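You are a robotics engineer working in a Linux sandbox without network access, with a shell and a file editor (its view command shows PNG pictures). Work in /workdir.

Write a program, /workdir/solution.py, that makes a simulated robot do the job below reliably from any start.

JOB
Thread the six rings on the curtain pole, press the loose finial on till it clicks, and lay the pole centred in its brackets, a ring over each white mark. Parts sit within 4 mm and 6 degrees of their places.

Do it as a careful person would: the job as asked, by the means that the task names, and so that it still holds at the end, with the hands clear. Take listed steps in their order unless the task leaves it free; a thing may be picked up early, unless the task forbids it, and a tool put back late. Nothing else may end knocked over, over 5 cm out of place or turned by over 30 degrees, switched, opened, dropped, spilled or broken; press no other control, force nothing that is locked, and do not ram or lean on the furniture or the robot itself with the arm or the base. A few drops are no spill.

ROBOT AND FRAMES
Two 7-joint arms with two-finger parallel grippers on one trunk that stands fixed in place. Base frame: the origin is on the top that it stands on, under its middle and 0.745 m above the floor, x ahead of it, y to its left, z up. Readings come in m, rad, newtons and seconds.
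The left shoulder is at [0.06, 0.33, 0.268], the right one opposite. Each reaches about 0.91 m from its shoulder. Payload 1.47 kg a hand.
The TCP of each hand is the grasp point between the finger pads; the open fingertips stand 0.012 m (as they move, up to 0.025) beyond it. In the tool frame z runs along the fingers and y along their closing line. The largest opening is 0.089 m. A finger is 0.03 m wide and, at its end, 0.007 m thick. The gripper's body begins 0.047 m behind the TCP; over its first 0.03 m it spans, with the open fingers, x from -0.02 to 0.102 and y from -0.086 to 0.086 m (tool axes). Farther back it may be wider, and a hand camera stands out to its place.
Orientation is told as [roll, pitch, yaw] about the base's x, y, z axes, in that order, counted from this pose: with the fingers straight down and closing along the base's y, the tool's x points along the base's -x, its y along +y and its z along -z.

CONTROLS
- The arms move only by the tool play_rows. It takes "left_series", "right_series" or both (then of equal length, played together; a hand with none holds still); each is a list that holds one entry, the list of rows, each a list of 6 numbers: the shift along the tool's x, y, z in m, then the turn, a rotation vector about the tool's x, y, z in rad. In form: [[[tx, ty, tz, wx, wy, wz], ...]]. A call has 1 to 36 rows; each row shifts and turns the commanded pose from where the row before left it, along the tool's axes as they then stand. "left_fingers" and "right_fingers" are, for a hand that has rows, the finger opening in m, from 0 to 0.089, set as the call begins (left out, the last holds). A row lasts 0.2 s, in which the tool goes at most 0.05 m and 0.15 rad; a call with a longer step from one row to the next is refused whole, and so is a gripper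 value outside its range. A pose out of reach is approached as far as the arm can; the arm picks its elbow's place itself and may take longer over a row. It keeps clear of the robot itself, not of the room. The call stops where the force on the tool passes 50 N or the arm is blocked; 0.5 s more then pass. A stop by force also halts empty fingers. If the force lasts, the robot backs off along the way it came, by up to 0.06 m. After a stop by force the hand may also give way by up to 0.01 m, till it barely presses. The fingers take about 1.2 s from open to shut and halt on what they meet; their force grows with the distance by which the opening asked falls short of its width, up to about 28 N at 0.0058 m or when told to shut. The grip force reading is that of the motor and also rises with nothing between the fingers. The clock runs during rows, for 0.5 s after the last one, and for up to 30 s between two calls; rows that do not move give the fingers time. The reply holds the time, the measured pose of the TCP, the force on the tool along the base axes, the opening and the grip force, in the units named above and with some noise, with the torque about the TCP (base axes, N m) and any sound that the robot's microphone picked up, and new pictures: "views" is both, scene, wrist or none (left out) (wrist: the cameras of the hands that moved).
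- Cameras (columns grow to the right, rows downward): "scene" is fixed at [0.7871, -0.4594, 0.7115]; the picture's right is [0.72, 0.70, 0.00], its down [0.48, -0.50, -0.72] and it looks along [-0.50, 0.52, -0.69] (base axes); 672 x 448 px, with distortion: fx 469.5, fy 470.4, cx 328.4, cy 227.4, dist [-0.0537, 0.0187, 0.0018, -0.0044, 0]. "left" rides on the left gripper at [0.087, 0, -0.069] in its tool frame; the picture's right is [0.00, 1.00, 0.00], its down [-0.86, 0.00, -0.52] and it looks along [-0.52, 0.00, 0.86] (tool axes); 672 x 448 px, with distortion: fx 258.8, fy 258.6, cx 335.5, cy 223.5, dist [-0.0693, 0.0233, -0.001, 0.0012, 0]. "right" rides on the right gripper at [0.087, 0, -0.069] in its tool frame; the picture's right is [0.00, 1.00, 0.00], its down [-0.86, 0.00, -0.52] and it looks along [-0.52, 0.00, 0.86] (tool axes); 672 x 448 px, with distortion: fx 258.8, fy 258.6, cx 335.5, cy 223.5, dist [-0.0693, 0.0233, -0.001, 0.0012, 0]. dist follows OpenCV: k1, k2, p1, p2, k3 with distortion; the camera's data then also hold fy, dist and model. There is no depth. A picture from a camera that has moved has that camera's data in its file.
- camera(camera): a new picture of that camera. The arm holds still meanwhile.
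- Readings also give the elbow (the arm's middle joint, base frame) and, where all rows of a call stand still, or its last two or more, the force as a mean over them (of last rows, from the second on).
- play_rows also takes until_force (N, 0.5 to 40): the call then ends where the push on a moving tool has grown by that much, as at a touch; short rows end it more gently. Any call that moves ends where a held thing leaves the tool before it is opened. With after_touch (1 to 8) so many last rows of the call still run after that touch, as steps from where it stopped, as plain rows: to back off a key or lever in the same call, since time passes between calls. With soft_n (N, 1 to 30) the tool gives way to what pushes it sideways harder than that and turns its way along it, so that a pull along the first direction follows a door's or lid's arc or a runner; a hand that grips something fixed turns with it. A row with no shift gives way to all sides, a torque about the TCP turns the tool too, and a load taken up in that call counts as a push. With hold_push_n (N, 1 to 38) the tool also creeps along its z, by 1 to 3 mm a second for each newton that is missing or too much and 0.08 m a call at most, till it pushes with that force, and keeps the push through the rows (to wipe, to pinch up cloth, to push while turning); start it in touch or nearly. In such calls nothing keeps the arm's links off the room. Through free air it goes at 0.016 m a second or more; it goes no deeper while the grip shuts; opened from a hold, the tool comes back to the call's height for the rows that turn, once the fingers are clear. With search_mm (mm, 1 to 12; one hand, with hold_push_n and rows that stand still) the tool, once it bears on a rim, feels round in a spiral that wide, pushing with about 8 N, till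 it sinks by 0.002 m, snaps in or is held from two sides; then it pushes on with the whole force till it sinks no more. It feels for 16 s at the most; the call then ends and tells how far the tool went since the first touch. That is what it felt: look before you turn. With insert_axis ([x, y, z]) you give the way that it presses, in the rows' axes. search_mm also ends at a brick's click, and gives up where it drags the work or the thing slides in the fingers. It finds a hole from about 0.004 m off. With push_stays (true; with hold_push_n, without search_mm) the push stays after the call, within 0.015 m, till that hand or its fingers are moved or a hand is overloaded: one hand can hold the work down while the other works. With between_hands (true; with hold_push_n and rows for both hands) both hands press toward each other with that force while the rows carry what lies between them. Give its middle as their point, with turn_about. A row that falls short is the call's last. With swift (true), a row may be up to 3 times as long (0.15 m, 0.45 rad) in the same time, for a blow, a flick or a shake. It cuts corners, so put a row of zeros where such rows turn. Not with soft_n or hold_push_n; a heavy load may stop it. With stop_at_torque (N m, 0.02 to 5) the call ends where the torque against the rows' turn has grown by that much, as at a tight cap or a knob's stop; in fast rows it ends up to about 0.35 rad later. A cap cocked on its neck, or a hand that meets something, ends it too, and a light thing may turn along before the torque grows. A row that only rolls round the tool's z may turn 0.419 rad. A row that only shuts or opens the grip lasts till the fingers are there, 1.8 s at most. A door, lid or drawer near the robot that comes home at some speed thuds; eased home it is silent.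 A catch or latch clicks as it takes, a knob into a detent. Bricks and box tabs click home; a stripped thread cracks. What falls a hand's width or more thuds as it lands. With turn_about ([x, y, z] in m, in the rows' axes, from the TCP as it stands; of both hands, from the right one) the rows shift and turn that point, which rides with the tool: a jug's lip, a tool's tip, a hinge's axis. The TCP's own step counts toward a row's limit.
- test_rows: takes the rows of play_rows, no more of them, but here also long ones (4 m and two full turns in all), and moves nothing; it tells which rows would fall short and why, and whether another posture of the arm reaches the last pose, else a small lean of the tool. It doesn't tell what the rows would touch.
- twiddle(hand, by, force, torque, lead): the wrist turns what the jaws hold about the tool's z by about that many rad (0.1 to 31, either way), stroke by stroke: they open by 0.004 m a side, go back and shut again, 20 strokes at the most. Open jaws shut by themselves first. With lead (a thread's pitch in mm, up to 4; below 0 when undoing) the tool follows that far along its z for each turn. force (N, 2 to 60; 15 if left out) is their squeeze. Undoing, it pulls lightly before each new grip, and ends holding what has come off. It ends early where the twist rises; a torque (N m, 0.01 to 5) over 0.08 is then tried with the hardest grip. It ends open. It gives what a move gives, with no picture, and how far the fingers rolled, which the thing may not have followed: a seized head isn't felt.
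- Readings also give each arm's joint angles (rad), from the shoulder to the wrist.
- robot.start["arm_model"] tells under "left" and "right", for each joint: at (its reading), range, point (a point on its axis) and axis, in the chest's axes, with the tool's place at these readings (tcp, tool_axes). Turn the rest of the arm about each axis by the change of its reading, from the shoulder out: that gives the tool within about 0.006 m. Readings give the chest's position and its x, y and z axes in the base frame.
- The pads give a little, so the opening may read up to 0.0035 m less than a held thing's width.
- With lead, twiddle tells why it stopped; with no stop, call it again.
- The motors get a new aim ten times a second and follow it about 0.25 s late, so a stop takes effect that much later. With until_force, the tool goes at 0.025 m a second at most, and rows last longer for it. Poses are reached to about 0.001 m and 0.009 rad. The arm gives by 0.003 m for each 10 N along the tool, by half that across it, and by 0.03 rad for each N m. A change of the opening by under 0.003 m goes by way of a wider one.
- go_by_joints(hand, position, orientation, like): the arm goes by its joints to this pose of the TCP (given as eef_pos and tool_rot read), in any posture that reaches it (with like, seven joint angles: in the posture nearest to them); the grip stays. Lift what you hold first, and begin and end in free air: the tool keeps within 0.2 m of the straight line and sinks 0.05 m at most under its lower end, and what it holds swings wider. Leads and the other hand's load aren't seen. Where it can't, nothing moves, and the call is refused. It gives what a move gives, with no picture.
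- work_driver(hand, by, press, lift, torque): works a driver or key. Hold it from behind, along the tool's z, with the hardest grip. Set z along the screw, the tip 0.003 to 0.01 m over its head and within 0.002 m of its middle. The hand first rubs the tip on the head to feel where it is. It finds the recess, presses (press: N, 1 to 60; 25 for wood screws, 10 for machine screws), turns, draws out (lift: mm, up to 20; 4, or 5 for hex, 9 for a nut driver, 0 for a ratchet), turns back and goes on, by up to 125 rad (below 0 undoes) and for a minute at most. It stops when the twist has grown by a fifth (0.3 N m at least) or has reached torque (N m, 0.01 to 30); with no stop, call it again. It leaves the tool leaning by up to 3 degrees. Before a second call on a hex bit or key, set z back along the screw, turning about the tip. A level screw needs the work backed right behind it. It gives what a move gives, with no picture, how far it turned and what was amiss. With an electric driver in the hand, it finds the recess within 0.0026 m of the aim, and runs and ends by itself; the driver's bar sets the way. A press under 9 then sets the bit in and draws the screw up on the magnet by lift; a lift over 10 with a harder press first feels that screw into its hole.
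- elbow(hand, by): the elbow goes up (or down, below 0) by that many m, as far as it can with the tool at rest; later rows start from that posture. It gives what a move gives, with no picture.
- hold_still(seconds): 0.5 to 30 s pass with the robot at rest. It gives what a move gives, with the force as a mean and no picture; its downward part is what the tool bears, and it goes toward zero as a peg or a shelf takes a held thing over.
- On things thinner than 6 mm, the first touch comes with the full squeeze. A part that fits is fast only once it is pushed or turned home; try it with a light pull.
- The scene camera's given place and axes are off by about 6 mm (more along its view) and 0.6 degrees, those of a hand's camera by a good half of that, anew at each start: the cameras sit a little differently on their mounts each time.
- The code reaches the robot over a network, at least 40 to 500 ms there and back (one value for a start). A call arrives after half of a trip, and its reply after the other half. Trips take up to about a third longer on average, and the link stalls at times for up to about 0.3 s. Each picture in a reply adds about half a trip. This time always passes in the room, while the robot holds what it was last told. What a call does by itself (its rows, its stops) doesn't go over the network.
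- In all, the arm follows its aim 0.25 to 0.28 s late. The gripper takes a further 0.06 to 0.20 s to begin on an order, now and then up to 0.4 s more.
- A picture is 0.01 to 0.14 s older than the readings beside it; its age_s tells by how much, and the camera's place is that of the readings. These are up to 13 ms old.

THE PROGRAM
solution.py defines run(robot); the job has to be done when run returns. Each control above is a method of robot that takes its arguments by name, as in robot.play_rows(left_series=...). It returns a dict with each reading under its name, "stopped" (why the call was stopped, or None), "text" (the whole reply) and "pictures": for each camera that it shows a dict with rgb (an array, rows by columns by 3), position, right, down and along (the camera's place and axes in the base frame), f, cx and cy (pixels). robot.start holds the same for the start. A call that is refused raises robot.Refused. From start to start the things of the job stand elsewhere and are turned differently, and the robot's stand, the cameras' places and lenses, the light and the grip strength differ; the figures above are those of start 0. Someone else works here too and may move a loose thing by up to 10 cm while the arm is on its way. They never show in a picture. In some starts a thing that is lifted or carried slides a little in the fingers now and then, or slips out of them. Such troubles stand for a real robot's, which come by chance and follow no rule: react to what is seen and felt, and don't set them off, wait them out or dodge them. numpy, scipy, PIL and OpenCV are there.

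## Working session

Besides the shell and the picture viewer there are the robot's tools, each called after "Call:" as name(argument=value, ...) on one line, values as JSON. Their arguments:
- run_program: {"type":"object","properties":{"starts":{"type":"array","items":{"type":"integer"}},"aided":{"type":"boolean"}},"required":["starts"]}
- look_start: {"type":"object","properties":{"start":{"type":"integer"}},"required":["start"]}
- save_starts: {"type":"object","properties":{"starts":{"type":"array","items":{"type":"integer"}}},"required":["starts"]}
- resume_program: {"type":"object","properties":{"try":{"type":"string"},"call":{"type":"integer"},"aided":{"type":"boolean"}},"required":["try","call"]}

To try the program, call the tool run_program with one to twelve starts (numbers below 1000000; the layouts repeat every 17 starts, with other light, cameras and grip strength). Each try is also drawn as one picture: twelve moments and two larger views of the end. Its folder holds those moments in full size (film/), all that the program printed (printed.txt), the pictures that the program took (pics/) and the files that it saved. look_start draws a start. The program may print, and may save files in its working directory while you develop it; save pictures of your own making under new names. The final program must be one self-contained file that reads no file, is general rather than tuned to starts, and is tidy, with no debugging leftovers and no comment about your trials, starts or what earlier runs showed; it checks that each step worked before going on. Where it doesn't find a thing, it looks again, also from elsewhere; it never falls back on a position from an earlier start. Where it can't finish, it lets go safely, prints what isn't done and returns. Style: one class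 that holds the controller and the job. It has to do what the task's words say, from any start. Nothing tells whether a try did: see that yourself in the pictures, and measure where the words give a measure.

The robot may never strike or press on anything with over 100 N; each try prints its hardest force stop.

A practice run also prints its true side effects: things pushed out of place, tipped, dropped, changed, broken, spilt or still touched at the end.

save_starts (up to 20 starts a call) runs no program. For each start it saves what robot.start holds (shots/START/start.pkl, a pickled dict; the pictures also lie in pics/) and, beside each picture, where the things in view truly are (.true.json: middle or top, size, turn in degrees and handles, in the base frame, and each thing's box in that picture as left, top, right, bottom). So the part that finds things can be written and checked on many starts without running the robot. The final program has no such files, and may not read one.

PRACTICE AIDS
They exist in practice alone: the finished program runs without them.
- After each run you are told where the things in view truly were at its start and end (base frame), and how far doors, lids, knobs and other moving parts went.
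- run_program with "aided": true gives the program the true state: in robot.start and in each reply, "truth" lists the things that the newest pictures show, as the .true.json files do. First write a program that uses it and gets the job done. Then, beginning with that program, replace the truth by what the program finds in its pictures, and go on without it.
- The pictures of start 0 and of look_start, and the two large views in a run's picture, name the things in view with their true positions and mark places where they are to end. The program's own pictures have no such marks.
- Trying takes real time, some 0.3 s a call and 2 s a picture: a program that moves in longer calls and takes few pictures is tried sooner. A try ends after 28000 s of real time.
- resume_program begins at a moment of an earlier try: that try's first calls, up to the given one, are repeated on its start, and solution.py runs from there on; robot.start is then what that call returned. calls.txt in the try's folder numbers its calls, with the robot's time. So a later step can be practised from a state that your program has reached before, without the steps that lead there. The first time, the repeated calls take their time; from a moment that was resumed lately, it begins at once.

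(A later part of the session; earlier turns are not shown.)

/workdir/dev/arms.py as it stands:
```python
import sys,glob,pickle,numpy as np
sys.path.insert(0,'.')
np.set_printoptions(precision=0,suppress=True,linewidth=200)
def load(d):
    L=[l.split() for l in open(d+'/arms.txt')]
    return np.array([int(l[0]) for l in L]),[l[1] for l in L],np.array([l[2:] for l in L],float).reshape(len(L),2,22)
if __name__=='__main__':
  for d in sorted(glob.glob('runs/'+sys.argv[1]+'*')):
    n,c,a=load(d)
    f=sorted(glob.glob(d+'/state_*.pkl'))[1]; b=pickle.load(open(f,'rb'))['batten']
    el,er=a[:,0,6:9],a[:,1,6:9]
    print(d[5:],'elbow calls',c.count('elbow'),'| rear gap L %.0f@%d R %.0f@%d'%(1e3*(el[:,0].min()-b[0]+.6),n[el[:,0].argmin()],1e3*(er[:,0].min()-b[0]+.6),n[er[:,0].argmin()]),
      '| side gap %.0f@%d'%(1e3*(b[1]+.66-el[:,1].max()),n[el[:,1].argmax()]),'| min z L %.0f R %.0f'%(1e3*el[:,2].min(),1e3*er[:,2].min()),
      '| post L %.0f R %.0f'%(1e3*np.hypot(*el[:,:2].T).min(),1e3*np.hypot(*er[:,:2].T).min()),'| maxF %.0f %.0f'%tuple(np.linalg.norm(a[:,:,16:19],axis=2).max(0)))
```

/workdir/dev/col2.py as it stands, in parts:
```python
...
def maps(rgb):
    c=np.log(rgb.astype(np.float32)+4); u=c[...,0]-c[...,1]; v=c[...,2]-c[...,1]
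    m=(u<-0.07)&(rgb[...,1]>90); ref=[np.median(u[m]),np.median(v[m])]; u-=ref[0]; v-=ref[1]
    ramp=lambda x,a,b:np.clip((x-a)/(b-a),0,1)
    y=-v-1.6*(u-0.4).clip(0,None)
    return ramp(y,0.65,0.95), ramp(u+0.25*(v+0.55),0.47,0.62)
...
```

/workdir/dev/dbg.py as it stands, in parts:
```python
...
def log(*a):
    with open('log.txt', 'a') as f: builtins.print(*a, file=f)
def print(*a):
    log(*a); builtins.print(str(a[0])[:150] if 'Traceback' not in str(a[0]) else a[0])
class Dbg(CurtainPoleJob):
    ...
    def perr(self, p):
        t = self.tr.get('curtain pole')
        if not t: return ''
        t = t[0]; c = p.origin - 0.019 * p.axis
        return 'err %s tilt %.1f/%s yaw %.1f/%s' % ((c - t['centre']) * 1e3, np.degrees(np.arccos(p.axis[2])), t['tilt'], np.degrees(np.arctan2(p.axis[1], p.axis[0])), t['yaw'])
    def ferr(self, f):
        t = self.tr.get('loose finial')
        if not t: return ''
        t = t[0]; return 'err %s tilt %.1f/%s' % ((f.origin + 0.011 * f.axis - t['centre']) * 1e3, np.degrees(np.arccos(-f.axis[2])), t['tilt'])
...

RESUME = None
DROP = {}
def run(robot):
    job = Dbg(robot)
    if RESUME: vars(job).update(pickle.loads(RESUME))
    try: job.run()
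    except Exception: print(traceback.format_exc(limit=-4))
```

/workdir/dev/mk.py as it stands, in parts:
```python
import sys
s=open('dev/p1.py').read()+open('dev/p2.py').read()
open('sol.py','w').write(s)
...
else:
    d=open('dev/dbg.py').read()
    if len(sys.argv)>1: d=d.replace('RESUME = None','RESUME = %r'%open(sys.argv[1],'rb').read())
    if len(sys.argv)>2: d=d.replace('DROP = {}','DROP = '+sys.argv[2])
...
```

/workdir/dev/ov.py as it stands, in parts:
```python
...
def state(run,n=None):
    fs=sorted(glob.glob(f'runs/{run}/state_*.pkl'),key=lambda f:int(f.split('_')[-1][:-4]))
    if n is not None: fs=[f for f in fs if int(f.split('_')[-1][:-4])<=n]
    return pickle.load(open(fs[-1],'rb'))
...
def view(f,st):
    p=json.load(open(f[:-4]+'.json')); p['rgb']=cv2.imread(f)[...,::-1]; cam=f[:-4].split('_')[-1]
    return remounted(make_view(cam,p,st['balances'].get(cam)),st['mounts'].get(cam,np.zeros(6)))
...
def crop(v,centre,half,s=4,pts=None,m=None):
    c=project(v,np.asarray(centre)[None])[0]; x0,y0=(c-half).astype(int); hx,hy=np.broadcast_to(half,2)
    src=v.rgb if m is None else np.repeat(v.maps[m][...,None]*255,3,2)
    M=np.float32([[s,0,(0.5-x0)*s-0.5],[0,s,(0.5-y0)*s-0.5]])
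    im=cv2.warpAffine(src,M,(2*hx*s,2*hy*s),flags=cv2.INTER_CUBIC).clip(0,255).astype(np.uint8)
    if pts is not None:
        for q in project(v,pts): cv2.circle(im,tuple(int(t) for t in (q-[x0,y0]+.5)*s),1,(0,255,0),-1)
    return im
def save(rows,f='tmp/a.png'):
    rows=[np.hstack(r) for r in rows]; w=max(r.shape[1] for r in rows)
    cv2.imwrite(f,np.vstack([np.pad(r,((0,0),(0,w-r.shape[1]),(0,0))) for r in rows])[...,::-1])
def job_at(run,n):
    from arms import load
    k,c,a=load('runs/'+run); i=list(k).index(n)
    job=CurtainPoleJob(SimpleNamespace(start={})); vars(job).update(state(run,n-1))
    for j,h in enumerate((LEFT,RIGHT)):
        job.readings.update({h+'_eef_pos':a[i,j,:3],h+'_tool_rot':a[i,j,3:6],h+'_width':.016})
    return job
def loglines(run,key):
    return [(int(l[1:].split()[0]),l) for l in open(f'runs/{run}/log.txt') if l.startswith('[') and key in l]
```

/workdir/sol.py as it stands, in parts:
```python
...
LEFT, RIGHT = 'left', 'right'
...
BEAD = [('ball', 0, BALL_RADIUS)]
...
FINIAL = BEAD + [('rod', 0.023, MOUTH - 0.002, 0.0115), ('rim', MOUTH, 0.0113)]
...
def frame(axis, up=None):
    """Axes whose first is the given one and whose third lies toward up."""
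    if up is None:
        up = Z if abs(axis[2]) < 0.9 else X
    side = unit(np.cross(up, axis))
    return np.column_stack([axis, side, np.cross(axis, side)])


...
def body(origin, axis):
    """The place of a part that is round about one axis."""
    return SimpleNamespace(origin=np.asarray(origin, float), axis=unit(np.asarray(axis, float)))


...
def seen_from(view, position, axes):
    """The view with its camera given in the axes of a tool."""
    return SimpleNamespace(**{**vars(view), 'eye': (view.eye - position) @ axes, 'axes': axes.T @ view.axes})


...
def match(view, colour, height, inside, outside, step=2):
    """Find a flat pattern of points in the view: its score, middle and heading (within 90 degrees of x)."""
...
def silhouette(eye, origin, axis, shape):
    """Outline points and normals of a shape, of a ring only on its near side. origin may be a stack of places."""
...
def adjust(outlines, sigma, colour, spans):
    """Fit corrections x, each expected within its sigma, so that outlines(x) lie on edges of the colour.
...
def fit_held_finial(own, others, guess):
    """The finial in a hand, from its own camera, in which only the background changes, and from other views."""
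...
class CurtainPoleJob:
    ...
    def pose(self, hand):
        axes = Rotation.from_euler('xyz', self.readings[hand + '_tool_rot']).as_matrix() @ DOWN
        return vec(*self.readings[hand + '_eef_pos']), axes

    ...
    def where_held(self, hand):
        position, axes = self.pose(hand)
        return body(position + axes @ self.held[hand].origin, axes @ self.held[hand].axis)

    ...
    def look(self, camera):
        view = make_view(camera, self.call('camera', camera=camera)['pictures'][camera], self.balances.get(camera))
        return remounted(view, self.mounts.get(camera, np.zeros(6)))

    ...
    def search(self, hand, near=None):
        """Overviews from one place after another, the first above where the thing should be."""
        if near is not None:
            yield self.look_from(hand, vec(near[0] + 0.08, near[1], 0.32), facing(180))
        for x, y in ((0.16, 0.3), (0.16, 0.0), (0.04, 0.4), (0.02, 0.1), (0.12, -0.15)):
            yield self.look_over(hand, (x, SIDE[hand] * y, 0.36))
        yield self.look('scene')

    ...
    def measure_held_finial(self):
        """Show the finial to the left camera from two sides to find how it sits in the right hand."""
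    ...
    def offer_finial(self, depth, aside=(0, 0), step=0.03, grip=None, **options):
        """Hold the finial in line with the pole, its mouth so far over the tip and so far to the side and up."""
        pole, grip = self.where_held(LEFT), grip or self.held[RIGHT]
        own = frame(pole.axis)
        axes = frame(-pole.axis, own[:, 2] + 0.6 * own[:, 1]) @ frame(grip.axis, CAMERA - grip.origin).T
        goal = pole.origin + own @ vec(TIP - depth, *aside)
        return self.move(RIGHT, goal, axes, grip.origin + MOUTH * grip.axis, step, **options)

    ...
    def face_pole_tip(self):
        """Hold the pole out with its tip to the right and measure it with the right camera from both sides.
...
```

```bash
cd /workdir && cut -c1-230 runs/038_start111/log.txt
```

```text
[42 62s] survey [ 345.1 -190.6    0.8] {'left': array([ 0.5, -1.9,  8.4, -7.1,  3.4,  0.5]), 'right': array([ 2.3, -1. ,  1.9, -2.6,  7.3, -1.3])} {'right': array([-14.1,  -4.9], dtype=float32), 'left': array([-15.8,  -3.7], dtype
[51 73s] rack [ 49.3 329.8  30.5] [-1000.     -1.2     0. ]
[53 78s]    off left [-4.5 -1.1  0.7] [0.876, 0.634, 0.122, 1.093, -0.075, 1.421, 0.984]
[57 82s]    off left [-2.9 -1.3 -2.6] [0.894, 0.485, 0.14, 1.361, -0.066, 1.302, 1.035]
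[58 82s] pole [136.1  -0.7  37.2] err [ 0.2 -1.2  0.3] tilt 90.1/90 yaw 90.1/180.0
[66 94s] round ('left', -0.07, np.float64(18.28293389566184))
[67 96s]     shut left 15.5
[78 113s]  held pole tip moved [-0.2  0.8  1.3] err [ 0.6 -0.1  0.6] tilt 90.0/90 yaw 179.7/-91.0
[81 116s]  held pole tip moved [-0.3 -0.2 -0.1] err [-0.1 -0.8  0.1] tilt 89.8/90 yaw -179.8/-90.0
[88 122s]  held pole tip moved [0.3 0.5 0.1] err [ 0.8 -0.   0.5] tilt 90.0/90 yaw -179.8/-90.0
[95 131s]  held pole tip moved [-0.7  0.5 -1.2] err [ 0.1 -0.1  0.4] tilt 90.3/90 yaw -180.0/-90.0
[102 142s]  held pole tip moved [-0.2  0.4 -0.2] err [-0.7  0.4 -0.3] tilt 90.1/90 yaw 179.9/-91.0
[106 145s] threaded [-37.7   4.3  46.3  88.3 130.3 172.3]
[112 156s]    off right [0.8 0.9 4.7] [0.124, 0.03, -0.305, 2.295, 0.012, 0.812, -0.188]
[114 157s]    off right [ 0.5 -4.6 -1.3] [-0.066, 0.098, -0.449, 2.204, 0.056, 0.852, -0.552]
[115 157s] finial [ 105.7 -288.    48.8] err [-0.2 -0.6  0.8] tilt 0.0/0
[122 168s]     shut right 32.7
[123 170s] finial grip [  0.   0. 165.] [ 0.  0. 10.] 0.034 True 1.01
[139 193s]  held finial at [-0.9 -0.4 11.8] [ 0.8  1.2 57.3] moved [-0.4 -0.4  0.1] [ 0.8  1.1 -0. ] err [-0.2 -0.7  0.2] tilt 28.5/30
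[154 218s]  held pole tip moved [ 1.6 -0.1 -1.3] err [ 1.6 -0.4  3.1] tilt 90.7/90 yaw -90.0/-179.0
[160 227s]    touch right [ -0.9 -18.2  -1.9] [-0.1, -1.3, -0.5] [0.0, 0.03, -0.05]
[160 227s]   depth 0.3 False [-0.1, -1.3, -0.5]
[160 227s]   depth 0.3 False [-0.1, -1.3, -0.5]
[166 236s]    touch right [  0.4 -17.7  -1.4] [0.2, -1.1, -1.0] [-0.04, 0.01, -0.01]
[166 236s]   depth 0.4 False [0.2, -1.1, -1.0]
[166 236s]   depth 0.4 False [0.2, -1.1, -1.0]
[172 244s]    touch right [  0.3 -17.8  -1.2] [-0.3, -1.3, -0.8] [-0.01, 0.02, -0.01]
[172 244s]   depth 0.2 False [-0.3, -1.3, -0.8]
[172 244s]   depth 0.2 False [-0.3, -1.3, -0.8]
[178 253s]    touch right [  1.  -18.2   0.6] [0.3, 0.1, -0.3] [-0.02, 0.01, 0.0]
[178 253s]   depth 0.5 False [0.3, 0.1, -0.3]
[178 253s]   depth 0.5 False [0.3, 0.1, -0.3]
[184 261s]    touch right [ -0.1 -17.6  -0.8] [0.5, -1.3, 0.6] [0.0, -0.03, -0.02]
[184 261s]   depth 0.3 False [0.5, -1.3, 0.6]
[184 261s]   depth 0.3 False [0.5, -1.3, 0.6]
[190 270s]    touch right [ -1.2 -18.2  -0.3] [0.6, -0.5, -0.3] [-0.04, -0.02, 0.01]
[190 270s]   depth 0.0 False [0.6, -0.5, -0.3]
[190 270s]   depth 0.0 False [0.6, -0.5, -0.3]
[196 280s]    touch right [ 0.4 -5.9 -0.3] [-0.2, -0.9, 0.0] [0.0, -0.04, 0.01]
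[196 280s]   depth 12.9 False [-0.2, -0.9, 0.0]
[199 287s]    touch right [ 0.3 -3.8 -0.9] [-0.4, -0.5, -1.9] [-0.03, 0.0, -0.1]
[199 287s]   depth 14.7 False [-0.4, -0.5, -1.9]
[201 291s]    off right [ 0.6 -4.3 -1. ] [-0.489, 0.534, -0.056, 2.208, 1.059, 1.815, -2.288]
Setback: the finial did not click.
[222 327s]  held finial at [-2.4 -0.7 10.8] [ 1.9 -3.2 57.2] moved [-1.5 -0.3 -1.1] [ 1.1 -4.5 -0.1] err [-0.7 -0.5  1. ] tilt 32.5/35
[236 350s]  held pole tip moved [-0.3 -0.2 -1.1] err [ 2.6 -0.4  4.4] tilt 90.6/89 yaw -90.3/-179.0
[242 362s]    touch right [ 1.6 -6.9  0.1] [-0.7, 0.6, -0.2] [-0.03, 0.0, 0.0]
[242 362s]   depth 11.8 False [-0.7, 0.6, -0.2]
[246 371s]   depth 14.2 False [0.6, -3.3, -0.5]
[252 383s]    touch right [ 0.4 -5.6 -0.4] [0.2, -0.5, -0.2] [0.0, -0.01, 0.01]
[252 383s]   depth 12.2 False [0.2, -0.5, -0.2]
[256 392s]   depth 14.2 False [1.3, -3.4, -1.0]
[262 401s]    touch right [ -0.7 -18.   -0.9] [0.4, -1.3, 0.4] [-0.01, 0.01, -0.04]
[262 401s]   depth 0.2 False [0.4, -1.3, 0.4]
[262 401s]   depth 0.2 False [0.4, -1.3, 0.4]
[268 409s]    touch right [ -0.1 -17.6  -1.4] [0.5, -0.6, -0.1] [0.01, -0.02, -0.01]
[268 409s]   depth 0.6 False [0.5, -0.6, -0.1]
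[268 409s]   depth 0.6 False [0.5, -0.6, -0.1]
[274 418s]    touch right [ -0.8 -17.9  -1. ] [0.4, -0.5, -0.4] [-0.05, 0.0, -0.01]
[274 418s]   depth 0.6 False [0.4, -0.5, -0.4]
[274 418s]   depth 0.6 False [0.4, -0.5, -0.4]
[280 426s]    touch right [ -0.2 -17.6  -0.9] [0.7, 0.1, -0.3] [0.01, -0.04, -0.02]
[280 426s]   depth 0.6 False [0.7, 0.1, -0.3]
[280 426s]   depth 0.6 False [0.7, 0.1, -0.3]
[286 436s]    touch right [ 0.2 -9.7 -1.3] [-0.6, 0.3, -0.3] [-0.02, 0.01, 0.01]
[286 436s]   depth 9.6 False [-0.6, 0.3, -0.3]
[288 441s]    touch right [  0.5 -10.3  -0.9] [0.2, 0.5, 0.0] [-0.02, -0.03, 0.01]
[288 441s]   depth 11.2 False [0.2, 0.5, 0.0]
[290 444s]    off right [-0.5 -2.7  3.6] [-0.237, 0.431, -0.297, 2.313, 1.152, 1.81, -2.241]
Setback: the finial did not click.
[299 463s]    off left [-2.6  0.3  3.9] [0.483, 0.305, -0.119, 2.14, -0.182, 0.422, 0.522]
[311 480s]  held finial at [-3.2 -0.2  9.2] [ 2.  -9.6 56.5] moved [-0.7  0.5 -1.5] [ 0.1 -6.3 -0.7] err [-1.3  0.1  0.8] tilt 38.9/41
[327 505s]  held pole tip moved [-1.3  0.4 -1.4] err [2.2 0.5 3.3] tilt 90.1/89 yaw -89.8/-177.0
[333 518s]    touch right [ 1.  -2.7  0.4] [0.0, -0.4, -1.2] [-0.07, 0.01, 0.01]
[333 518s]   depth 16.1 False [0.0, -0.4, -1.2]
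   >> [334] heard: snap
[353 555s]    off right [ 5.3 -2.4 -0.8] [0.159, 0.211, -0.014, 1.663, 0.237, 1.641, 0.552]
[355 555s]   batten [ 0.4  0.2 -0.1] 0.97
[355 555s]  held pole tip moved [ 0.2 -0.6  1.9] err [ 0.3 -0.5  0.5] tilt 88.5/89 yaw 90.1/3.0
[358 559s]  held pole tip moved [-0.4 -0.9 -0.6] err [ 0.1 -2.   0.7] tilt 89.9/90 yaw 90.0/0.0
[367 576s] lay [-1.  31.8 74.9] rings [-37.7   4.3  46.3  88.3 130.3 172.3] [-37.6   3.9  47.   88.9 131.3 173.9]
[375 583s]   batten [-0.1 -0.1  0.1] 0.78
[375 583s] inspect [ 345.4 -190.4    0.6] shift 33.0 err [ 0.9 -0.4  0.5] tilt 90.0/90 yaw 90.1/0.0
    y [ -5.6  36.4  78.4 121.9 163.8 206.7] skew [0.7 2.1 1.8 2.  0.8 1.4] roll [150. 150. 150. 150. 150. 148.] sc [74, 70, 72, 80, 68, 76]
    T [ -4.6  37.4  79.4 121.4 164.4 206.4] yaw [-90.0, -92.0, -91.0, -90.0, -90.0, -90.0] tilt [150, 151, 151, 150, 150, 150]
[382 594s]     shut right 7.5
[397 611s]   batten [-0.2 -0.2  0. ] 0.77
[397 611s] inspect [ 345.2 -190.6    0.7] shift 32.9 err [ 0.7 -0.8  0.5] tilt 90.0/90 yaw 90.1/0.0
    y [-136.2   36.7   78.3  121.6  164.1  206.6] skew [1.6 2.3 2.3 0.5 1.  1.2] roll [149. 150. 150. 149. 149. 149.] sc [76, 72, 73, 80, 68, 74]
    T [-135.4   37.6   79.6  121.6  164.6  206.6] yaw [-92.0, -92.0, -91.0, -90.0, -90.0, -90.0] tilt [150, 151, 151, 150, 150, 150]
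[405 624s]    off left [3.8 2.  1.7] [0.984, 0.503, 0.096, 1.635, -0.054, 1.005, -0.471]
[410 630s] round ('left', np.float64(-0.03299999999999993), 0)
[411 632s]     shut left 15.2
[421 643s]   batten [ 0.1  0.1 -0.1] 0.96
[421 643s]  held pole tip moved [-1.2  1.  -1.1] err [-0.6 -0.1 -0.1] tilt 90.2/90 yaw 90.1/0.0
[424 645s]  held pole tip moved [ 1.7 -1.2  1. ] err [-0.3 -1.2 -0.1] tilt 90.0/90 yaw 89.8/0.0
[433 661s] lay [-0.9 -1.1 75. ] rings [-169.1    3.8   45.5   88.7  131.2  173.8] [-169.2    4.2   47.6   91.3  133.7  175.9]
[441 668s]   batten [-0.1 -0.1  0.1] 0.79
[441 668s] inspect [ 345.2 -190.6    1. ] shift -0.4 err [ 0.2 -1.   0.6] tilt 90.0/90 yaw 90.1/0.0
    y [-168.6    4.    45.8   88.5  130.4  173.2] skew [2.1 2.3 0.8 1.6 1.3 1.8] roll [149. 150. 150. 150. 149. 147.] sc [68, 73, 70, 77, 75, 69]
    T [-168.4    4.6   46.6   88.6  131.6  173.6] yaw [-92.0, -92.0, -91.0, -89.0, -90.0, -90.0] tilt [150, 150, 150, 150, 150, 150]
[449 681s] round ('right', np.float64(-0.03299999999999993), 0)
[453 687s]     shut right 15.6
[461 702s]     shut right 16.0
[469 717s]     shut right 15.7
[477 732s]     shut right 16.0
[493 753s]   batten [0.  0.  0.1] 0.77
[493 753s] inspect [ 345.2 -190.6    2.3] shift 1.2 err [ 0.5 -0.4  0.4] tilt 90.0/90 yaw 90.1/-180.0
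    y [-168.2    4.9   47.1   89.4  132.1  174.7] skew [0.3 1.6 0.5 2.5 1.  0.4] roll [-3. -1.  3. -1. -1. -1.] sc [72, 79, 75, 78, 79, 75]
    T [-167.4    4.6   47.6   90.6  132.6  174.6] yaw [-90.0, -90.0, -90.0, -90.0, -90.0, -90.0] tilt [4, 0, 4, 0, 1, 2]
[502 766s]     shut right 6.9
[516 785s]     shut right 7.4
[530 805s]     shut right 7.4
[544 824s]     shut right 7.1
[558 844s]     shut right 7.2
[569 858s]    off right [-0.7  3.5 -2.9] [0.194, 0.012, 0.138, 2.194, 0.154, 1.407, 0.271]
[574 862s]   batten [-0.1  0.1  0. ] 0.79
[574 862s] inspect [ 345.1 -190.5    2.4] shift 2.0 err [-0.4 -0.5  0.3] tilt 90.0/90 yaw 90.2/-180.0
    y [-173.9  -89.6  -29.8   29.9   89.9  175.2] skew [1.2 0.8 1.3 1.1 1.7 0.5] roll [ 0.  0.  0. -1.  1.  0.] sc [72, 80, 71, 76, 75, 74]
    T [-173.5  -89.5  -29.5   30.5   90.5  175.5] yaw [-90.0, -90.0, -91.0, -91.0, -89.0, -90.0] tilt [0, 0, 1, 1, 0, 0]
[578 869s]    off right [ 0.6 -0.3 -5.6] [-0.117, 0.017, -0.513, 1.977, 0.007, 1.147, -0.635]
Done: the pole lies centred in its brackets, with a ring over each mark.
```

```bash
cd /workdir && python3 - <<'EOF'
import glob,re
for d in sorted(glob.glob('runs/03[3458]_start*')):
    try: L=open(d+'/log.txt').read().split('\n')
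    except: continue
    out=[];last=None
    for l in L:
        m=re.match(r'\[(\d+) \d+s\]\s+depth (\S+)',l)
        if m and m.group(1)!=last: out.append(m.group(2)); last=m.group(1)
        if 'heard: snap' in l: out.append('SNAP')
        if 'held finial' in l:
            m=re.search(r'moved \[(.*?)\] \[(.*?)\] err \[(.*?)\] tilt (\S+)',l)
            out.append('| F(%s;%s;%s)'%(' '.join(m.group(2).split()),' '.join(m.group(3).split()),m.group(4)) if m else '|F')
        if l.startswith('Setback') and ('finial' in l or 'right' in l): out.append('['+l[9:35]+']')
    print(d[5:],' '.join(out)[:260])
EOF
```

```text
033_start46 | F(1.6 0.7 -0.;-1.3 0.5 -0.5;28.9/31) SNAP 18.5
033_start47 | F(3.6 0.2 -0.4;-1.2 0.6 0.9;28.0/28) 16.5 SNAP 17.6
033_start48 | F(3.9 -0.5 -0.1;-2.4 0.9 -0.4;29.7/31) [the right hand lost what i]
033_start49 | F(4.2 0.7 -0.2;-3.3 0.2 -0.2;28.1/30) 16.1 SNAP 18.3
033_start50 | F(2.5 0.6 -0.1;0. -1.6 -0.1;28.6/29) SNAP 16.0
033_start51 | F(4.1 -0.5 -0.9;-2.4 0.9 -1.2;28.4/27) 15.7 SNAP 19.0
033_start52 | F(2.2 1.8 -0.1;-0.6 -1.4 0.;27.2/28) SNAP 17.3
033_start53 | F(2.4 2.4 -0.1;-0.5 -1.1 0.4;26.8/29) SNAP 18.1
033_start54 | F(4.1 -2. -0.9;-1.2 0.3 -0.1;30.0/28) 13.5 18.1 SNAP 18.8
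033_start58 | F(3. 0.9 -0.1;-0.2 -0. -0.2;28.0/29) 16.9 SNAP 17.9
033_start60 [the right hand lost what i] [the loose finial was not f] [the loose finial was not f] [the loose finial was not f] [the loose finial was not f]
033_start61 | F(-1.2 -9.3 11.;0.2 -0. 0.2;77.5/78) SNAP 18.5
034_start46 | F(0.6 0.8 -0.;-0.8 0.8 0.5;28.8/30) SNAP 18.6
034_start48 | F(2.8 0.1 -0.1;-2. 0.5 -0.2;29.1/31) [the right hand lost what i] [the right hand lost what i] | F(-1.5 -0.2 16.7;-0.4 -0.3 0.3;68.3/69) SNAP 17.8
034_start51 | F(4.8 -1.1 -1.1;-2.2 0.3 -0.3;29.4/28) 13.5 17.4 17.3 SNAP 19.2
034_start58 | F(2.6 1.8 -0.1;-0.3 0.7 0.4;27.0/28) SNAP 17.9
034_start60 | F(1.4 0. -0.;0.1 0.3 0.7;29.8/32) 20.2 SNAP 21.5
034_start62 | F(3.7 0.4 -0.1;-0.8 -0.6 -1.;28.3/30) 17.6 SNAP 18.8
034_start63 | F(1.9 0.4 -0.;-1.1 0.9 -0.1;29.3/31) SNAP 17.4
034_start64 [the right hand lost what i] | F(10.4 3.3 -12.1;-0.1 -0.7 -0.5;67.6/69) SNAP 18.7
034_start65 | F(3.8 -1.7 -0.2;-2.2 -0.3 -1.;30.5/31) 17.0 SNAP 19.0
034_start66 | F(1.9 0.9 -0.;-0.2 -1.6 0.8;28.8/30) SNAP 18.3
034_start67 | F(4.3 -0.8 -0.2;-2. 0.8 0.1;29.6/31) 16.5 SNAP 18.2
034_start68 | F(2.2 -0.1 -0.5;-0.7 -0.1 -0.2;28.6/28) SNAP 18.5
035_start46 | F(1.8 -0.8 -0.;-0.6 0.3 0.4;30.7/31) SNAP 18.5
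035_start48 | F(1.4 0.9 -0.;-1. 0.8 0.9;28.6/31) SNAP 18.0
035_start51 | F(4.9 -1.6 -1.1;-2.4 0.4 -0.4;29.6/29) 13.3 15.6 15.5 SNAP 18.3
035_start69 | F(-0.6 -4. 7.1;-0.8 -1. -0.1;75.6/76) SNAP 17.7
035_start70 | F(2.2 0.4 -0.;0.4 -1.2 0.1;29.1/30) SNAP 16.5
035_start71 | F(5. 1.1 -1.1;-2.4 1.1 -0.1;27.4/27) 15.2 19.1 18.1 SNAP 19.4
035_start72 | F(3.6 0.9 -0.1;-0.7 0. -0.1;27.9/29) SNAP 17.1
035_start73 | F(2.5 2.2 -0.1;-0.1 -0.5 0.2;26.8/29) 17.4 SNAP 18.2
035_start74 | F(3.5 -0.2 -0.1;-1.2 -0.7 -0.5;29.3/30) 16.6 17.6 17.3 SNAP 18.5
035_start75 | F(2.1 -2.3 -0.1;-1. 1. -0.2;31.5/32) SNAP 19.0
035_start77 | F(0.9 -0.3 -0.;0.2 0.3 -0.3;29.9/30) SNAP 18.7
035_start78 | F(-1.4 -8.5 8.8;-0.2 -0.7 0.8;76.8/77) SNAP 18.0
038_start103 | F(5.5 0.9 -0.3;-1.9 -0. -1.5;27.8/29) 13.9 14.4 2.1 2.1 2.3 2.0 10.7 12.7 1.9 [the finial did not click.] | F(-0.5 8. -0.6;-2.2 0.1 -0.7;20.3/23) [the right arm was stopped ] [the right hand lost what i] [the right hand lost what i] | F(-0.5 4.1 2.6;-0.1 0.3
038_start107 | F(1.9 1.2 -0.;-0.5 -0.9 0.3;28.2/29) SNAP
038_start108 | F(2.8 -1.5 -0.1;-1.2 0.7 -0.6;30.1/30) SNAP
038_start111 | F(0.8 1.1 -0.;-0.2 -0.7 0.2;28.5/30) 0.3 0.4 0.2 0.5 0.3 0.0 12.9 14.7 [the finial did not click.] | F(1.1 -4.5 -0.1;-0.7 -0.5 1.;32.5/35) 11.8 14.2 12.2 14.2 0.2 0.6 0.6 0.6 9.6 11.2 [the finial did not click.] | F(0.1 -6.3 -0.7;-1.3 0.1 0.8;38.9/41) 16.1 S
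```

```bash
cd /workdir && cat dev/ov.py && cat dev/t48.py | head -40 && ls runs/038_start103 runs/038_start103/pics | head -150 | tr '\n' ' ' && cat runs/038_start103/pics/$(ls runs/038_start103/pics | grep json | sed -n 30p) | head -c 1500
```

```text
import sys,pickle,json,glob,os; sys.path.insert(0,'.')
import sol; from sol import *
np.set_printoptions(precision=1,suppress=True,linewidth=200)
def state(run,n=None):
    fs=sorted(glob.glob(f'runs/{run}/state_*.pkl'),key=lambda f:int(f.split('_')[-1][:-4]))
    if n is not None: fs=[f for f in fs if int(f.split('_')[-1][:-4])<=n]
    return pickle.load(open(fs[-1],'rb'))
def pics(run,a,b):
    fs=sorted([f for f in glob.glob(f'runs/{run}/pics/*.png') if not os.path.basename(f).startswith('000')],key=lambda f:int(os.path.basename(f).split('_')[0]))
    cs=[int(l.split()[0]) for l in open(f'runs/{run}/calls.txt') if l.strip().endswith('camera')]
    cs=cs[len(cs)-len(fs):]
    return [f for f,c in zip(fs,cs) if a<=c<=b]
def view(f,st):
    p=json.load(open(f[:-4]+'.json')); p['rgb']=cv2.imread(f)[...,::-1]; cam=f[:-4].split('_')[-1]
    return remounted(make_view(cam,p,st['balances'].get(cam)),st['mounts'].get(cam,np.zeros(6)))
def views(run,a,b):
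    st=state(run,b); return [view(f,st) for f in pics(run,a,b)]
def crop(v,centre,half,s=4,pts=None,m=None):
    c=project(v,np.asarray(centre)[None])[0]; x0,y0=(c-half).astype(int); hx,hy=np.broadcast_to(half,2)
    src=v.rgb if m is None else np.repeat(v.maps[m][...,None]*255,3,2)
    M=np.float32([[s,0,(0.5-x0)*s-0.5],[0,s,(0.5-y0)*s-0.5]])
    im=cv2.warpAffine(src,M,(2*hx*s,2*hy*s),flags=cv2.INTER_CUBIC).clip(0,255).astype(np.uint8)
    if pts is not None:
        for q in project(v,pts): cv2.circle(im,tuple(int(t) for t in (q-[x0,y0]+.5)*s),1,(0,255,0),-1)
    return im
def save(rows,f='tmp/a.png'):
    rows=[np.hstack(r) for r in rows]; w=max(r.shape[1] for r in rows)
    cv2.imwrite(f,np.vstack([np.pad(r,((0,0),(0,w-r.shape[1]),(0,0))) for r in rows])[...,::-1])
def job_at(run,n):
    from arms import load
    k,c,a=load('runs/'+run); i=list(k).index(n)
    job=CurtainPoleJob(SimpleNamespace(start={})); vars(job).update(state(run,n-1))
    for j,h in enumerate((LEFT,RIGHT)):
        job.readings.update({h+'_eef_pos':a[i,j,:3],h+'_tool_rot':a[i,j,3:6],h+'_width':.016})
    return job
def loglines(run,key):
    return [(int(l[1:].split()[0]),l) for l in open(f'runs/{run}/log.txt') if l.startswith('[') and key in l]
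import sys; sys.path.insert(0,'dev')
from ov import *
rows=[]
for run in sys.argv[1:]:
    n=loglines(run,'inspect')[-1][0]
    fs=pics(run,0,n)[-4:]; st=state(run,n); V=[view(f,st) for f in fs]
    b=st['batten']
    row=[]
    for k,vs in ((0,(0,1)),(1,(0,1)),(2,(0,2)),(5,(1,2))):
        for v in vs: row.append(crop(V[v],vec(b[0],b[1]+MARKS[k],.058),np.array([21,36]),4))
    rows.append([np.clip(r*1.6,0,255).astype(np.uint8) for r in row])
save(rows)
runs/038_start103: arms.txt calls.txt film film.png log.txt pics printed.txt solution.py state_000.pkl state_036.pkl state_101.pkl state_119.pkl state_212.pkl state_251.pkl state_272.pkl state_279.pkl state_296.pkl state_340.pkl state_366.pkl state_389.pkl state_413.pkl state_434.pkl state_485.pkl state_566.pkl state_618.pkl state_641.pkl  runs/038_start103/pics: 000_left.json 000_left.png 000_right.json 000_right.png 000_scene.json 000_scene.png 006_right.json 006_right.png 009_right.json 009_right.png 015_right.json 015_right.png 018_right.json 018_right.png 022_right.json 022_right.png 030_left.json 030_left.png 033_left.json 033_left.png 038_left.json 038_left.png 042_left.json 042_left.png 048_left.json 048_left.png 052_left.json 052_left.png 055_left.json 055_left.png 059_left.json 059_left.png 061_left.json 061_left.png 063_left.json 063_left.png 069_left.json 069_left.png 088_right.json 088_right.png 089_left.json 089_left.png 092_right.json 092_right.png 093_left.json 093_left.png 097_right.json 097_right.png 099_right.json 099_right.png 100_left.json 100_left.png 105_right.json 105_right.png 108_right.json 108_right.png 109_left.json 109_left.png 113_right.json 113_right.png 116_right.json 116_right.png 117_left.json 117_left.png 121_right.json 121_right.png 127_right.json 127_right.png 130_right.json 130_right.png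 132_right.json 132_right.png 138_right.json 138_right.png 152_right.json 152_right.png 153_left.json 153_left.png 158_right.json 158_right.png 159_left.json 159_left.png 172_left.json 172_left.png 174_right.json 174_right.png 177_right.json 177_right.png 254_right.json 254_right.png 255_left.json 255_left.png 258_right.json 258_right.png 259_left.json 259_left.png 270_left.json 270_left.png 272_right.json 272_right.png 275_right.json 275_right.png 292_right.json 292_right.png 295_right.json 295_right.png 297_right.json 297_right.png 309_right.json 309_right.png 322_right.json 322_right.png 324_right.json 324_right.png 327_right.json 327_right.png 334_right.json 334_right.png 347_right.json 347_right.png 348_left.json {"position": [0.5564, -0.0383, 0.1928], "right": [-1.0, 0.0, -0.0062], "down": [-0.0055, 0.456, 0.89], "along": [0.0028, 0.89, -0.456], "f": 258.8, "cx": 335.5, "cy": 223.5, "fy": 258.6, "dist": [-0.0693, 0.0233, -0.001, 0.0012, 0], "model": "radial", "age_s": 0.098}
```

```bash
cd /workdir && cat > dev/t50.py <<'EOF'
import sys; sys.path.insert(0,'dev')
from ov import *
from arms import load
def camcalls(run):
    fs=sorted([f for f in glob.glob(f'runs/{run}/pics/*.png') if not os.path.basename(f).startswith('000')],key=lambda f:int(os.path.basename(f).split('_')[0]))
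    cs=[int(l.split()[0]) for l in open(f'runs/{run}/calls.txt') if l.strip().endswith('camera')]
    return list(zip(cs[len(cs)-len(fs):],fs))
def held_data(run,i=0):
    n=loglines(run,'held finial')[i][0]
    cc=camcalls(run); k=[c for c,f in cc].index(n)
    st=state(run,n); out=[]
    for c,f in cc[k-3:k+4]:
        job=job_at(run,c); v=view(f,st); out.append(SimpleNamespace(c=c,v=v,job=job,t=seen_from(v,*job.pose(RIGHT))))
    return st,out
if __name__=='__main__':
    rows=[]
    for run in sys.argv[1:]:
        st,D=held_data(run); g=st['held'][RIGHT]
        fin=fit_held_finial([D[0].t,D[2].t],[D[1].t,D[3].t],g)
        print(run,g.origin*1e3,fin.origin*1e3,fin.axis*57.3,st['mounts'])
        r=[]
        for d in (D[0],D[1],D[3],D[5],D[6]):
            h=np.array([75,75]) if d.v.camera==RIGHT else np.array([50,50]); s=2 if d.v.camera==RIGHT else 3
            r.append(crop(d.t,fin.origin+0.011*fin.axis,h,s,silhouette(d.t.eye,fin.origin,fin.axis,FINIAL)[0]))
        rows.append(r)
    save(rows)
EOF
python3 dev/t50.py 038_start103 033_start49 035_start71 038_start111
```

```text
038_start103 [ 1. -0.  9.] [-2.  1. 11.] [ 5.  1. 57.] {'left': array([-0., -0.,  0.,  0.,  0.,  0.]), 'right': array([ 0.,  0., -0.,  0., -0.,  0.])}
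033_start49 [ 0.  0. 10.] [-3.  1. 10.] [ 4.  1. 57.] {'left': array([ 0., -0.,  0., -0.,  0.,  0.]), 'right': array([ 0., -0., -0.,  0., -0., -0.])}
035_start71 [-1. -0.  8.] [-4. -0. 10.] [15.  1. 55.] {'left': array([-0., -0.,  0.,  0., -0., -0.]), 'right': array([-0.,  0.,  0., -0.,  0.,  0.])}
038_start111 [-0.  0. 12.] [-1. -0. 12.] [ 1.  1. 57.] {'left': array([ 0., -0.,  0., -0.,  0.,  0.]), 'right': array([ 0., -0.,  0., -0.,  0., -0.])}
```

View /workdir/tmp/a.png

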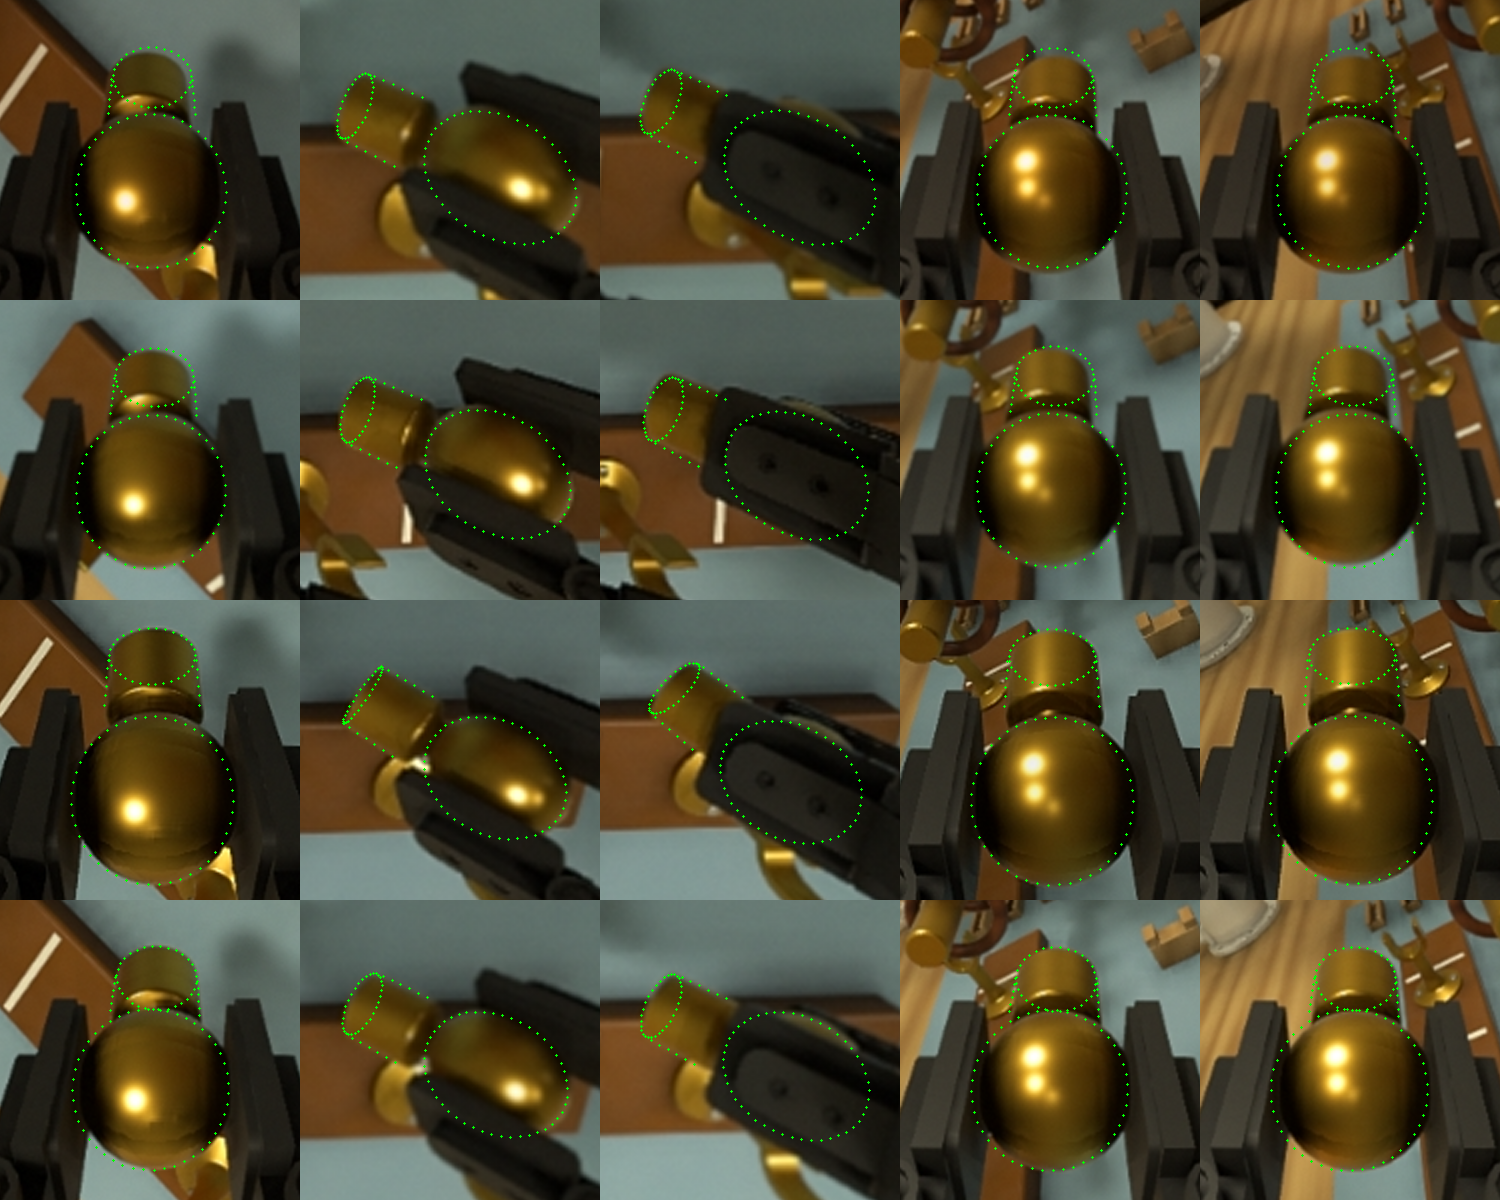

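```bash
cd /workdir && cat > dev/t51.py <<'EOF'
import sys,re; sys.path.insert(0,'dev')
from t50 import *
data=[]
for d in sorted(glob.glob('runs/03[3458]_start*')):
    run=d[5:]
    try:
        for i,(n,l) in enumerate(loglines(run,'held finial')):
            st,D=held_data(run,i); g=st['held'][RIGHT]
            fin=fit_held_finial([D[0].t,D[2].t],[D[1].t,D[3].t],g)
            m=re.search(r'err \[(.*?)\] tilt (\S+)/(\S+)',l); err=np.array(m.group(1).split(),float)/1e3
            p,R=D[3].job.pose(RIGHT)
            true=fin.origin+0.011*fin.axis-err@R
            def slim(v): return SimpleNamespace(**{**vars(v),'rgb':v.rgb.astype(np.uint8),'maps':{'brass':v.maps['brass'].astype(np.float16)}})
            data.append(SimpleNamespace(run=run,i=i,views=[slim(x.t) for x in D],g=g,true=true,tilt=float(m.group(3)),R=R,old=fin))
    except Exception as e: print(run,repr(e))
pickle.dump(data,open('tmp/heldfin.pkl','wb')); print(len(data))
EOF
python3 dev/t51.py; ls -la tmp/heldfin.pkl; nproc; df -h . | tail -1
```

```text
44
-rw-r--r-- 1 agent agent 463785370 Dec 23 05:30 tmp/heldfin.pkl
2
/dev/vda        252G  5.9G   76G   8% /
```

```bash
cd /workdir && cat > dev/t52.py <<'EOF'
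import sys,re; sys.path.insert(0,'dev')
from ov import *
data=pickle.load(open('tmp/heldfin.pkl','rb'))
def fat(v): return SimpleNamespace(**{**vars(v),'rgb':v.rgb.astype(np.float32),'maps':{'brass':v.maps['brass'].astype(np.float32)}})
def ref2(views,guess,sig,spans,shapes=None,shift=0.002,tilt=0.1,inset=.0005):
    own=frame(guess.axis)
    def placed(x): return body(guess.origin+own@x[:3],guess.axis+own[:,1:]@x[3:5])
    def outlines(x):
        part=placed(x); out=[]
        for k,view in enumerate(views):
            for j,sh in enumerate((BEAD,FINIAL[1:])):
                if shapes and not shapes[k][j]: continue
                p,n=silhouette(view.eye,part.origin,part.axis,sh)
                out.append((view,p-(inset+x[5+2*k+j])*n,n))
        return out
    x,s=adjust(outlines,[shift]*3+[tilt]*2+list(sig),'brass',spans)
    return placed(x),s,x[5:]
def report(name,res):
    E=[];A=[];T=[]
    for d,f in zip(data,res):
        E.append((f.origin+0.011*f.axis-d.true)*1e3); T.append(np.degrees(np.arccos(-(d.R@f.axis)[2]))-d.tilt)
        if d.i==0 and d.g.axis[2]>.97 and d.tilt<33: A.append(np.degrees(f.axis-d.g.axis)[:2])
    E,A,T=map(np.array,(E,A,T))
    print(name,'centre',E.mean(0),E.std(0),np.abs(E).max(0),'axis',A.mean(0),A.std(0),np.abs(A).max(0),'tilt %.1f %.1f %.1f'%(T.mean(),T.std(),np.abs(T).max()))
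def own(d):
    V=[fat(v) for v in d.views]
    return [SimpleNamespace(**{**vars(V[0]),'maps':{'brass':np.minimum(V[0].maps['brass'],V[2].maps['brass'])}}),V[1],V[3]]
if __name__=='__main__':
    report('old',[d.old for d in data])
    for name,sig,shapes in (('free ball own',[1e-3,2e-4,2e-4,2e-4,2e-4,2e-4],None),('all free',[1e-3]*6,None),('no left ball',[1e-3,3e-4,2e-4,3e-4,2e-4,3e-4],[(1,1),(0,1),(0,1)]),('no left ball free',[1e-3]*6,[(1,1),(0,1),(0,1)])):
        R=[ref2(own(d),d.old,sig,(4,3,2,2),shapes) for d in data]
        report(name,[r[0] for r in R]); print('   insets',np.mean([r[2] for r in R],0)*1e4,np.std([r[2] for r in R],0)*1e4)
EOF
python3 dev/t52.py
```

```text
old centre [-0.9  0.4  0. ] [0.9 0.6 0.7] [3.1 1.5 1.5] axis [2.9 0.2] [1.3 1.1] [5.5 2.4] tilt -0.9 1.1 2.7
free ball own centre [-0.7  0.2 -0.3] [0.8 0.7 0.6] [2.8 1.4 1.8] axis [2.2 0.3] [1.1 1.3] [4.8 3.3] tilt -0.9 1.1 3.7
   insets [ 5.4  0.6  0.8 -1.  -0.  -0.8] [2.5 1.5 0.7 1.  0.1 1.1]
all free centre [-0.5  0.3 -0.4] [0.8 0.7 0.6] [2.4 1.4 1.9] axis [ 1.9 -0.1] [1.4 1.3] [5.2 2.4] tilt -0.4 1.0 2.6
   insets [ 5.8  2.9  4.2 -2.9 -0.4 -2.6] [2.5 4.7 2.8 2.3 2.7 2.8]
no left ball centre [-0.6  0.1 -0.4] [0.8 0.7 0.6] [2.5 1.4 1.8] axis [2.2 0.7] [1.1 1.7] [5.1 4.5] tilt -1.1 1.3 4.0
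   insets [ 5.8  0.9  0.  -1.9  0.  -1.4] [2.2 2.1 0.  1.7 0.  1.8]
no left ball free centre [-0.6  0.1 -0.5] [0.8 0.7 0.6] [2.5 1.5 1.9] axis [2.  0.6] [1.4 1.7] [5.9 4.5] tilt -1.0 1.3 4.0
   insets [ 5.9  2.6  0.  -3.3  0.  -2.6] [2.4 4.3 0.  2.7 0.  2.9]
```

```bash
cd /workdir && cat > dev/ex.py <<'EOF'
# usage: ex.py state.pkl experiment.py  -> solution.py whose run() calls experiment(job)
import sys
s=open('dev/p1.py').read()+open('dev/p2.py').read()
open('sol.py','w').write(s)
d=open('dev/dbg.py').read().replace('RESUME = None','RESUME = %r'%open(sys.argv[1],'rb').read()).replace('try: job.run()','try: experiment(job)')
open('solution.py','w').write(s+d+'''
def dump(job, name='mid'):
    pickle.dump({k: v for k, v in vars(job).items() if k not in ('robot', 'readings')}, open(name + '.pkl', 'wb')); builtins.print('dumped at', job.ncall)
def truth(job, cam=RIGHT):
    job.look(cam); p, f = job.tr['curtain pole'][0], job.tr['loose finial'][0]
    builtins.print('   T pole', p['centre'], p['tilt'], p['yaw'], 'finial', f['centre'], f['tilt'], f['yaw'], '| est', job.perr(job.where_held(LEFT)), '|', job.ferr(job.where_held(RIGHT)) if job.held[RIGHT] else '')
    return p, f
'''+open(sys.argv[2]).read())
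EOF
cat > tmp/e1.py <<'EOF'
def experiment(job):
    job.measure_held_finial(); job.face_pole_tip(); job.offer_finial(-0.04)
    dump(job)
    p,f=truth(job); builtins.print(p,f)
    builtins.print(job.held)
EOF
python3 dev/ex.py runs/038_start103/state_119.pkl tmp/e1.py
```

```text
(no output)
```

Call:
resume_program(try="038_start103", call=119, aided=true)

```text
start 103: the program ran to its end; ended at 191 s after 25 calls; force stops 0; side effects: cp pole is still touched; picture: runs/039_start103/film.png
truly, at the start (base frame, m): curtain pole middle [0.531, -0.109, 0.037], turned 180.0 degrees; curtain ring middle [0.55, 0.24, 0.034], turned 0.0 degrees; curtain ring middle [0.508, 0.24, 0.034], turned 0.0 degrees; curtain ring middle [0.466, 0.24, 0.034], turned 0.0 degrees; curtain ring middle [0.424, 0.24, 0.034], turned 0.0 degrees; curtain ring middle [0.382, 0.24, 0.034], turned 0.0 degrees; curtain ring middle [0.34, 0.24, 0.034], turned 0.0 degrees; loose finial middle [0.463, -0.183, 0.037], turned -146.0 degrees; curtain batten middle [0.395, -0.09, 0.049], turned 90.0 degrees; blue work board middle [0.445, -0.09, 0.018], turned 90.0 degrees
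truly, at the end (base frame, m): curtain pole middle [0.466, 0.139, 0.15], turned -179.0 degrees; curtain ring middle [0.468, 0.157, 0.146], turned 90.0 degrees; curtain ring middle [0.468, 0.115, 0.146], turned 90.0 degrees; curtain ring middle [0.468, 0.073, 0.146], turned 90.0 degrees; curtain ring middle [0.468, 0.031, 0.147], turned 90.0 degrees; curtain ring middle [0.469, -0.011, 0.147], turned 90.0 degrees; curtain ring middle [0.469, -0.053, 0.147], turned 90.0 degrees; loose finial middle [0.479, -0.313, 0.024], turned -52.0 degrees; curtain batten middle [0.395, -0.09, 0.049], turned 90.0 degrees; blue work board middle [0.445, -0.09, 0.018], turned 90.0 degrees
Traceback (most recent call last):
  File "solution.py", line 672, in move
    while not self.play(hand, self.rows_to(hand, goal, axes, point, step), **options):
              ~~~~~~~~~^^^^^^^^^^^^^^^^^^^^^^^^^^^^^^^^^^^^^^^^^^^^^^^^^^^^^^^^^^^^^^
  File "solution.py", line 632, in play
    stop = self.call('play_rows', **{hand + '_series': [rows[first:first + 36]]}, **options)['stopped']
           ~~~~~~~~~^^^^^^^^^^^^^^^^^^^^^^^^^^^^^^^^^^^^^^^^^^^^^^^^^^^^^^^^^^^^^^^^^^^^^^^^
  File "solution.py", line 1355, in call
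    try: r = CurtainPoleJob.call(self, control, **a)
             ~~~~~~~~~~~~~~~~~~~^^^^^^^^^^^^^^^^^^^^
  File "solution.py", line 583, in call
    raise RuntimeError(f'the {hand} hand lost what it held')
RuntimeError: the right hand lost what it held
```

```bash
cd /workdir && ls runs/035_start71/state* runs/035_start51/state* runs/038_start111/state* | tr '\n' ' '; python3 dev/ex.py runs/038_start111/state_123.pkl tmp/e1.py
```

```text
runs/035_start51/state_000.pkl runs/035_start51/state_039.pkl runs/035_start51/state_104.pkl runs/035_start51/state_122.pkl runs/035_start51/state_177.pkl runs/035_start51/state_203.pkl runs/035_start51/state_226.pkl runs/035_start51/state_249.pkl runs/035_start51/state_271.pkl runs/035_start51/state_322.pkl runs/035_start51/state_419.pkl runs/035_start51/state_443.pkl runs/035_start71/state_000.pkl runs/035_start71/state_037.pkl runs/035_start71/state_100.pkl runs/035_start71/state_117.pkl runs/035_start71/state_170.pkl runs/035_start71/state_196.pkl runs/035_start71/state_219.pkl runs/035_start71/state_242.pkl runs/035_start71/state_263.pkl runs/035_start71/state_313.pkl runs/035_start71/state_395.pkl runs/035_start71/state_419.pkl runs/038_start111/state_000.pkl runs/038_start111/state_042.pkl runs/038_start111/state_106.pkl runs/038_start111/state_123.pkl runs/038_start111/state_211.pkl runs/038_start111/state_299.pkl runs/038_start111/state_341.pkl runs/038_start111/state_367.pkl runs/038_start111/state_389.pkl runs/038_start111/state_412.pkl runs/038_start111/state_433.pkl runs/038_start111/state_483.pkl runs/038_start111/state_565.pkl 
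```

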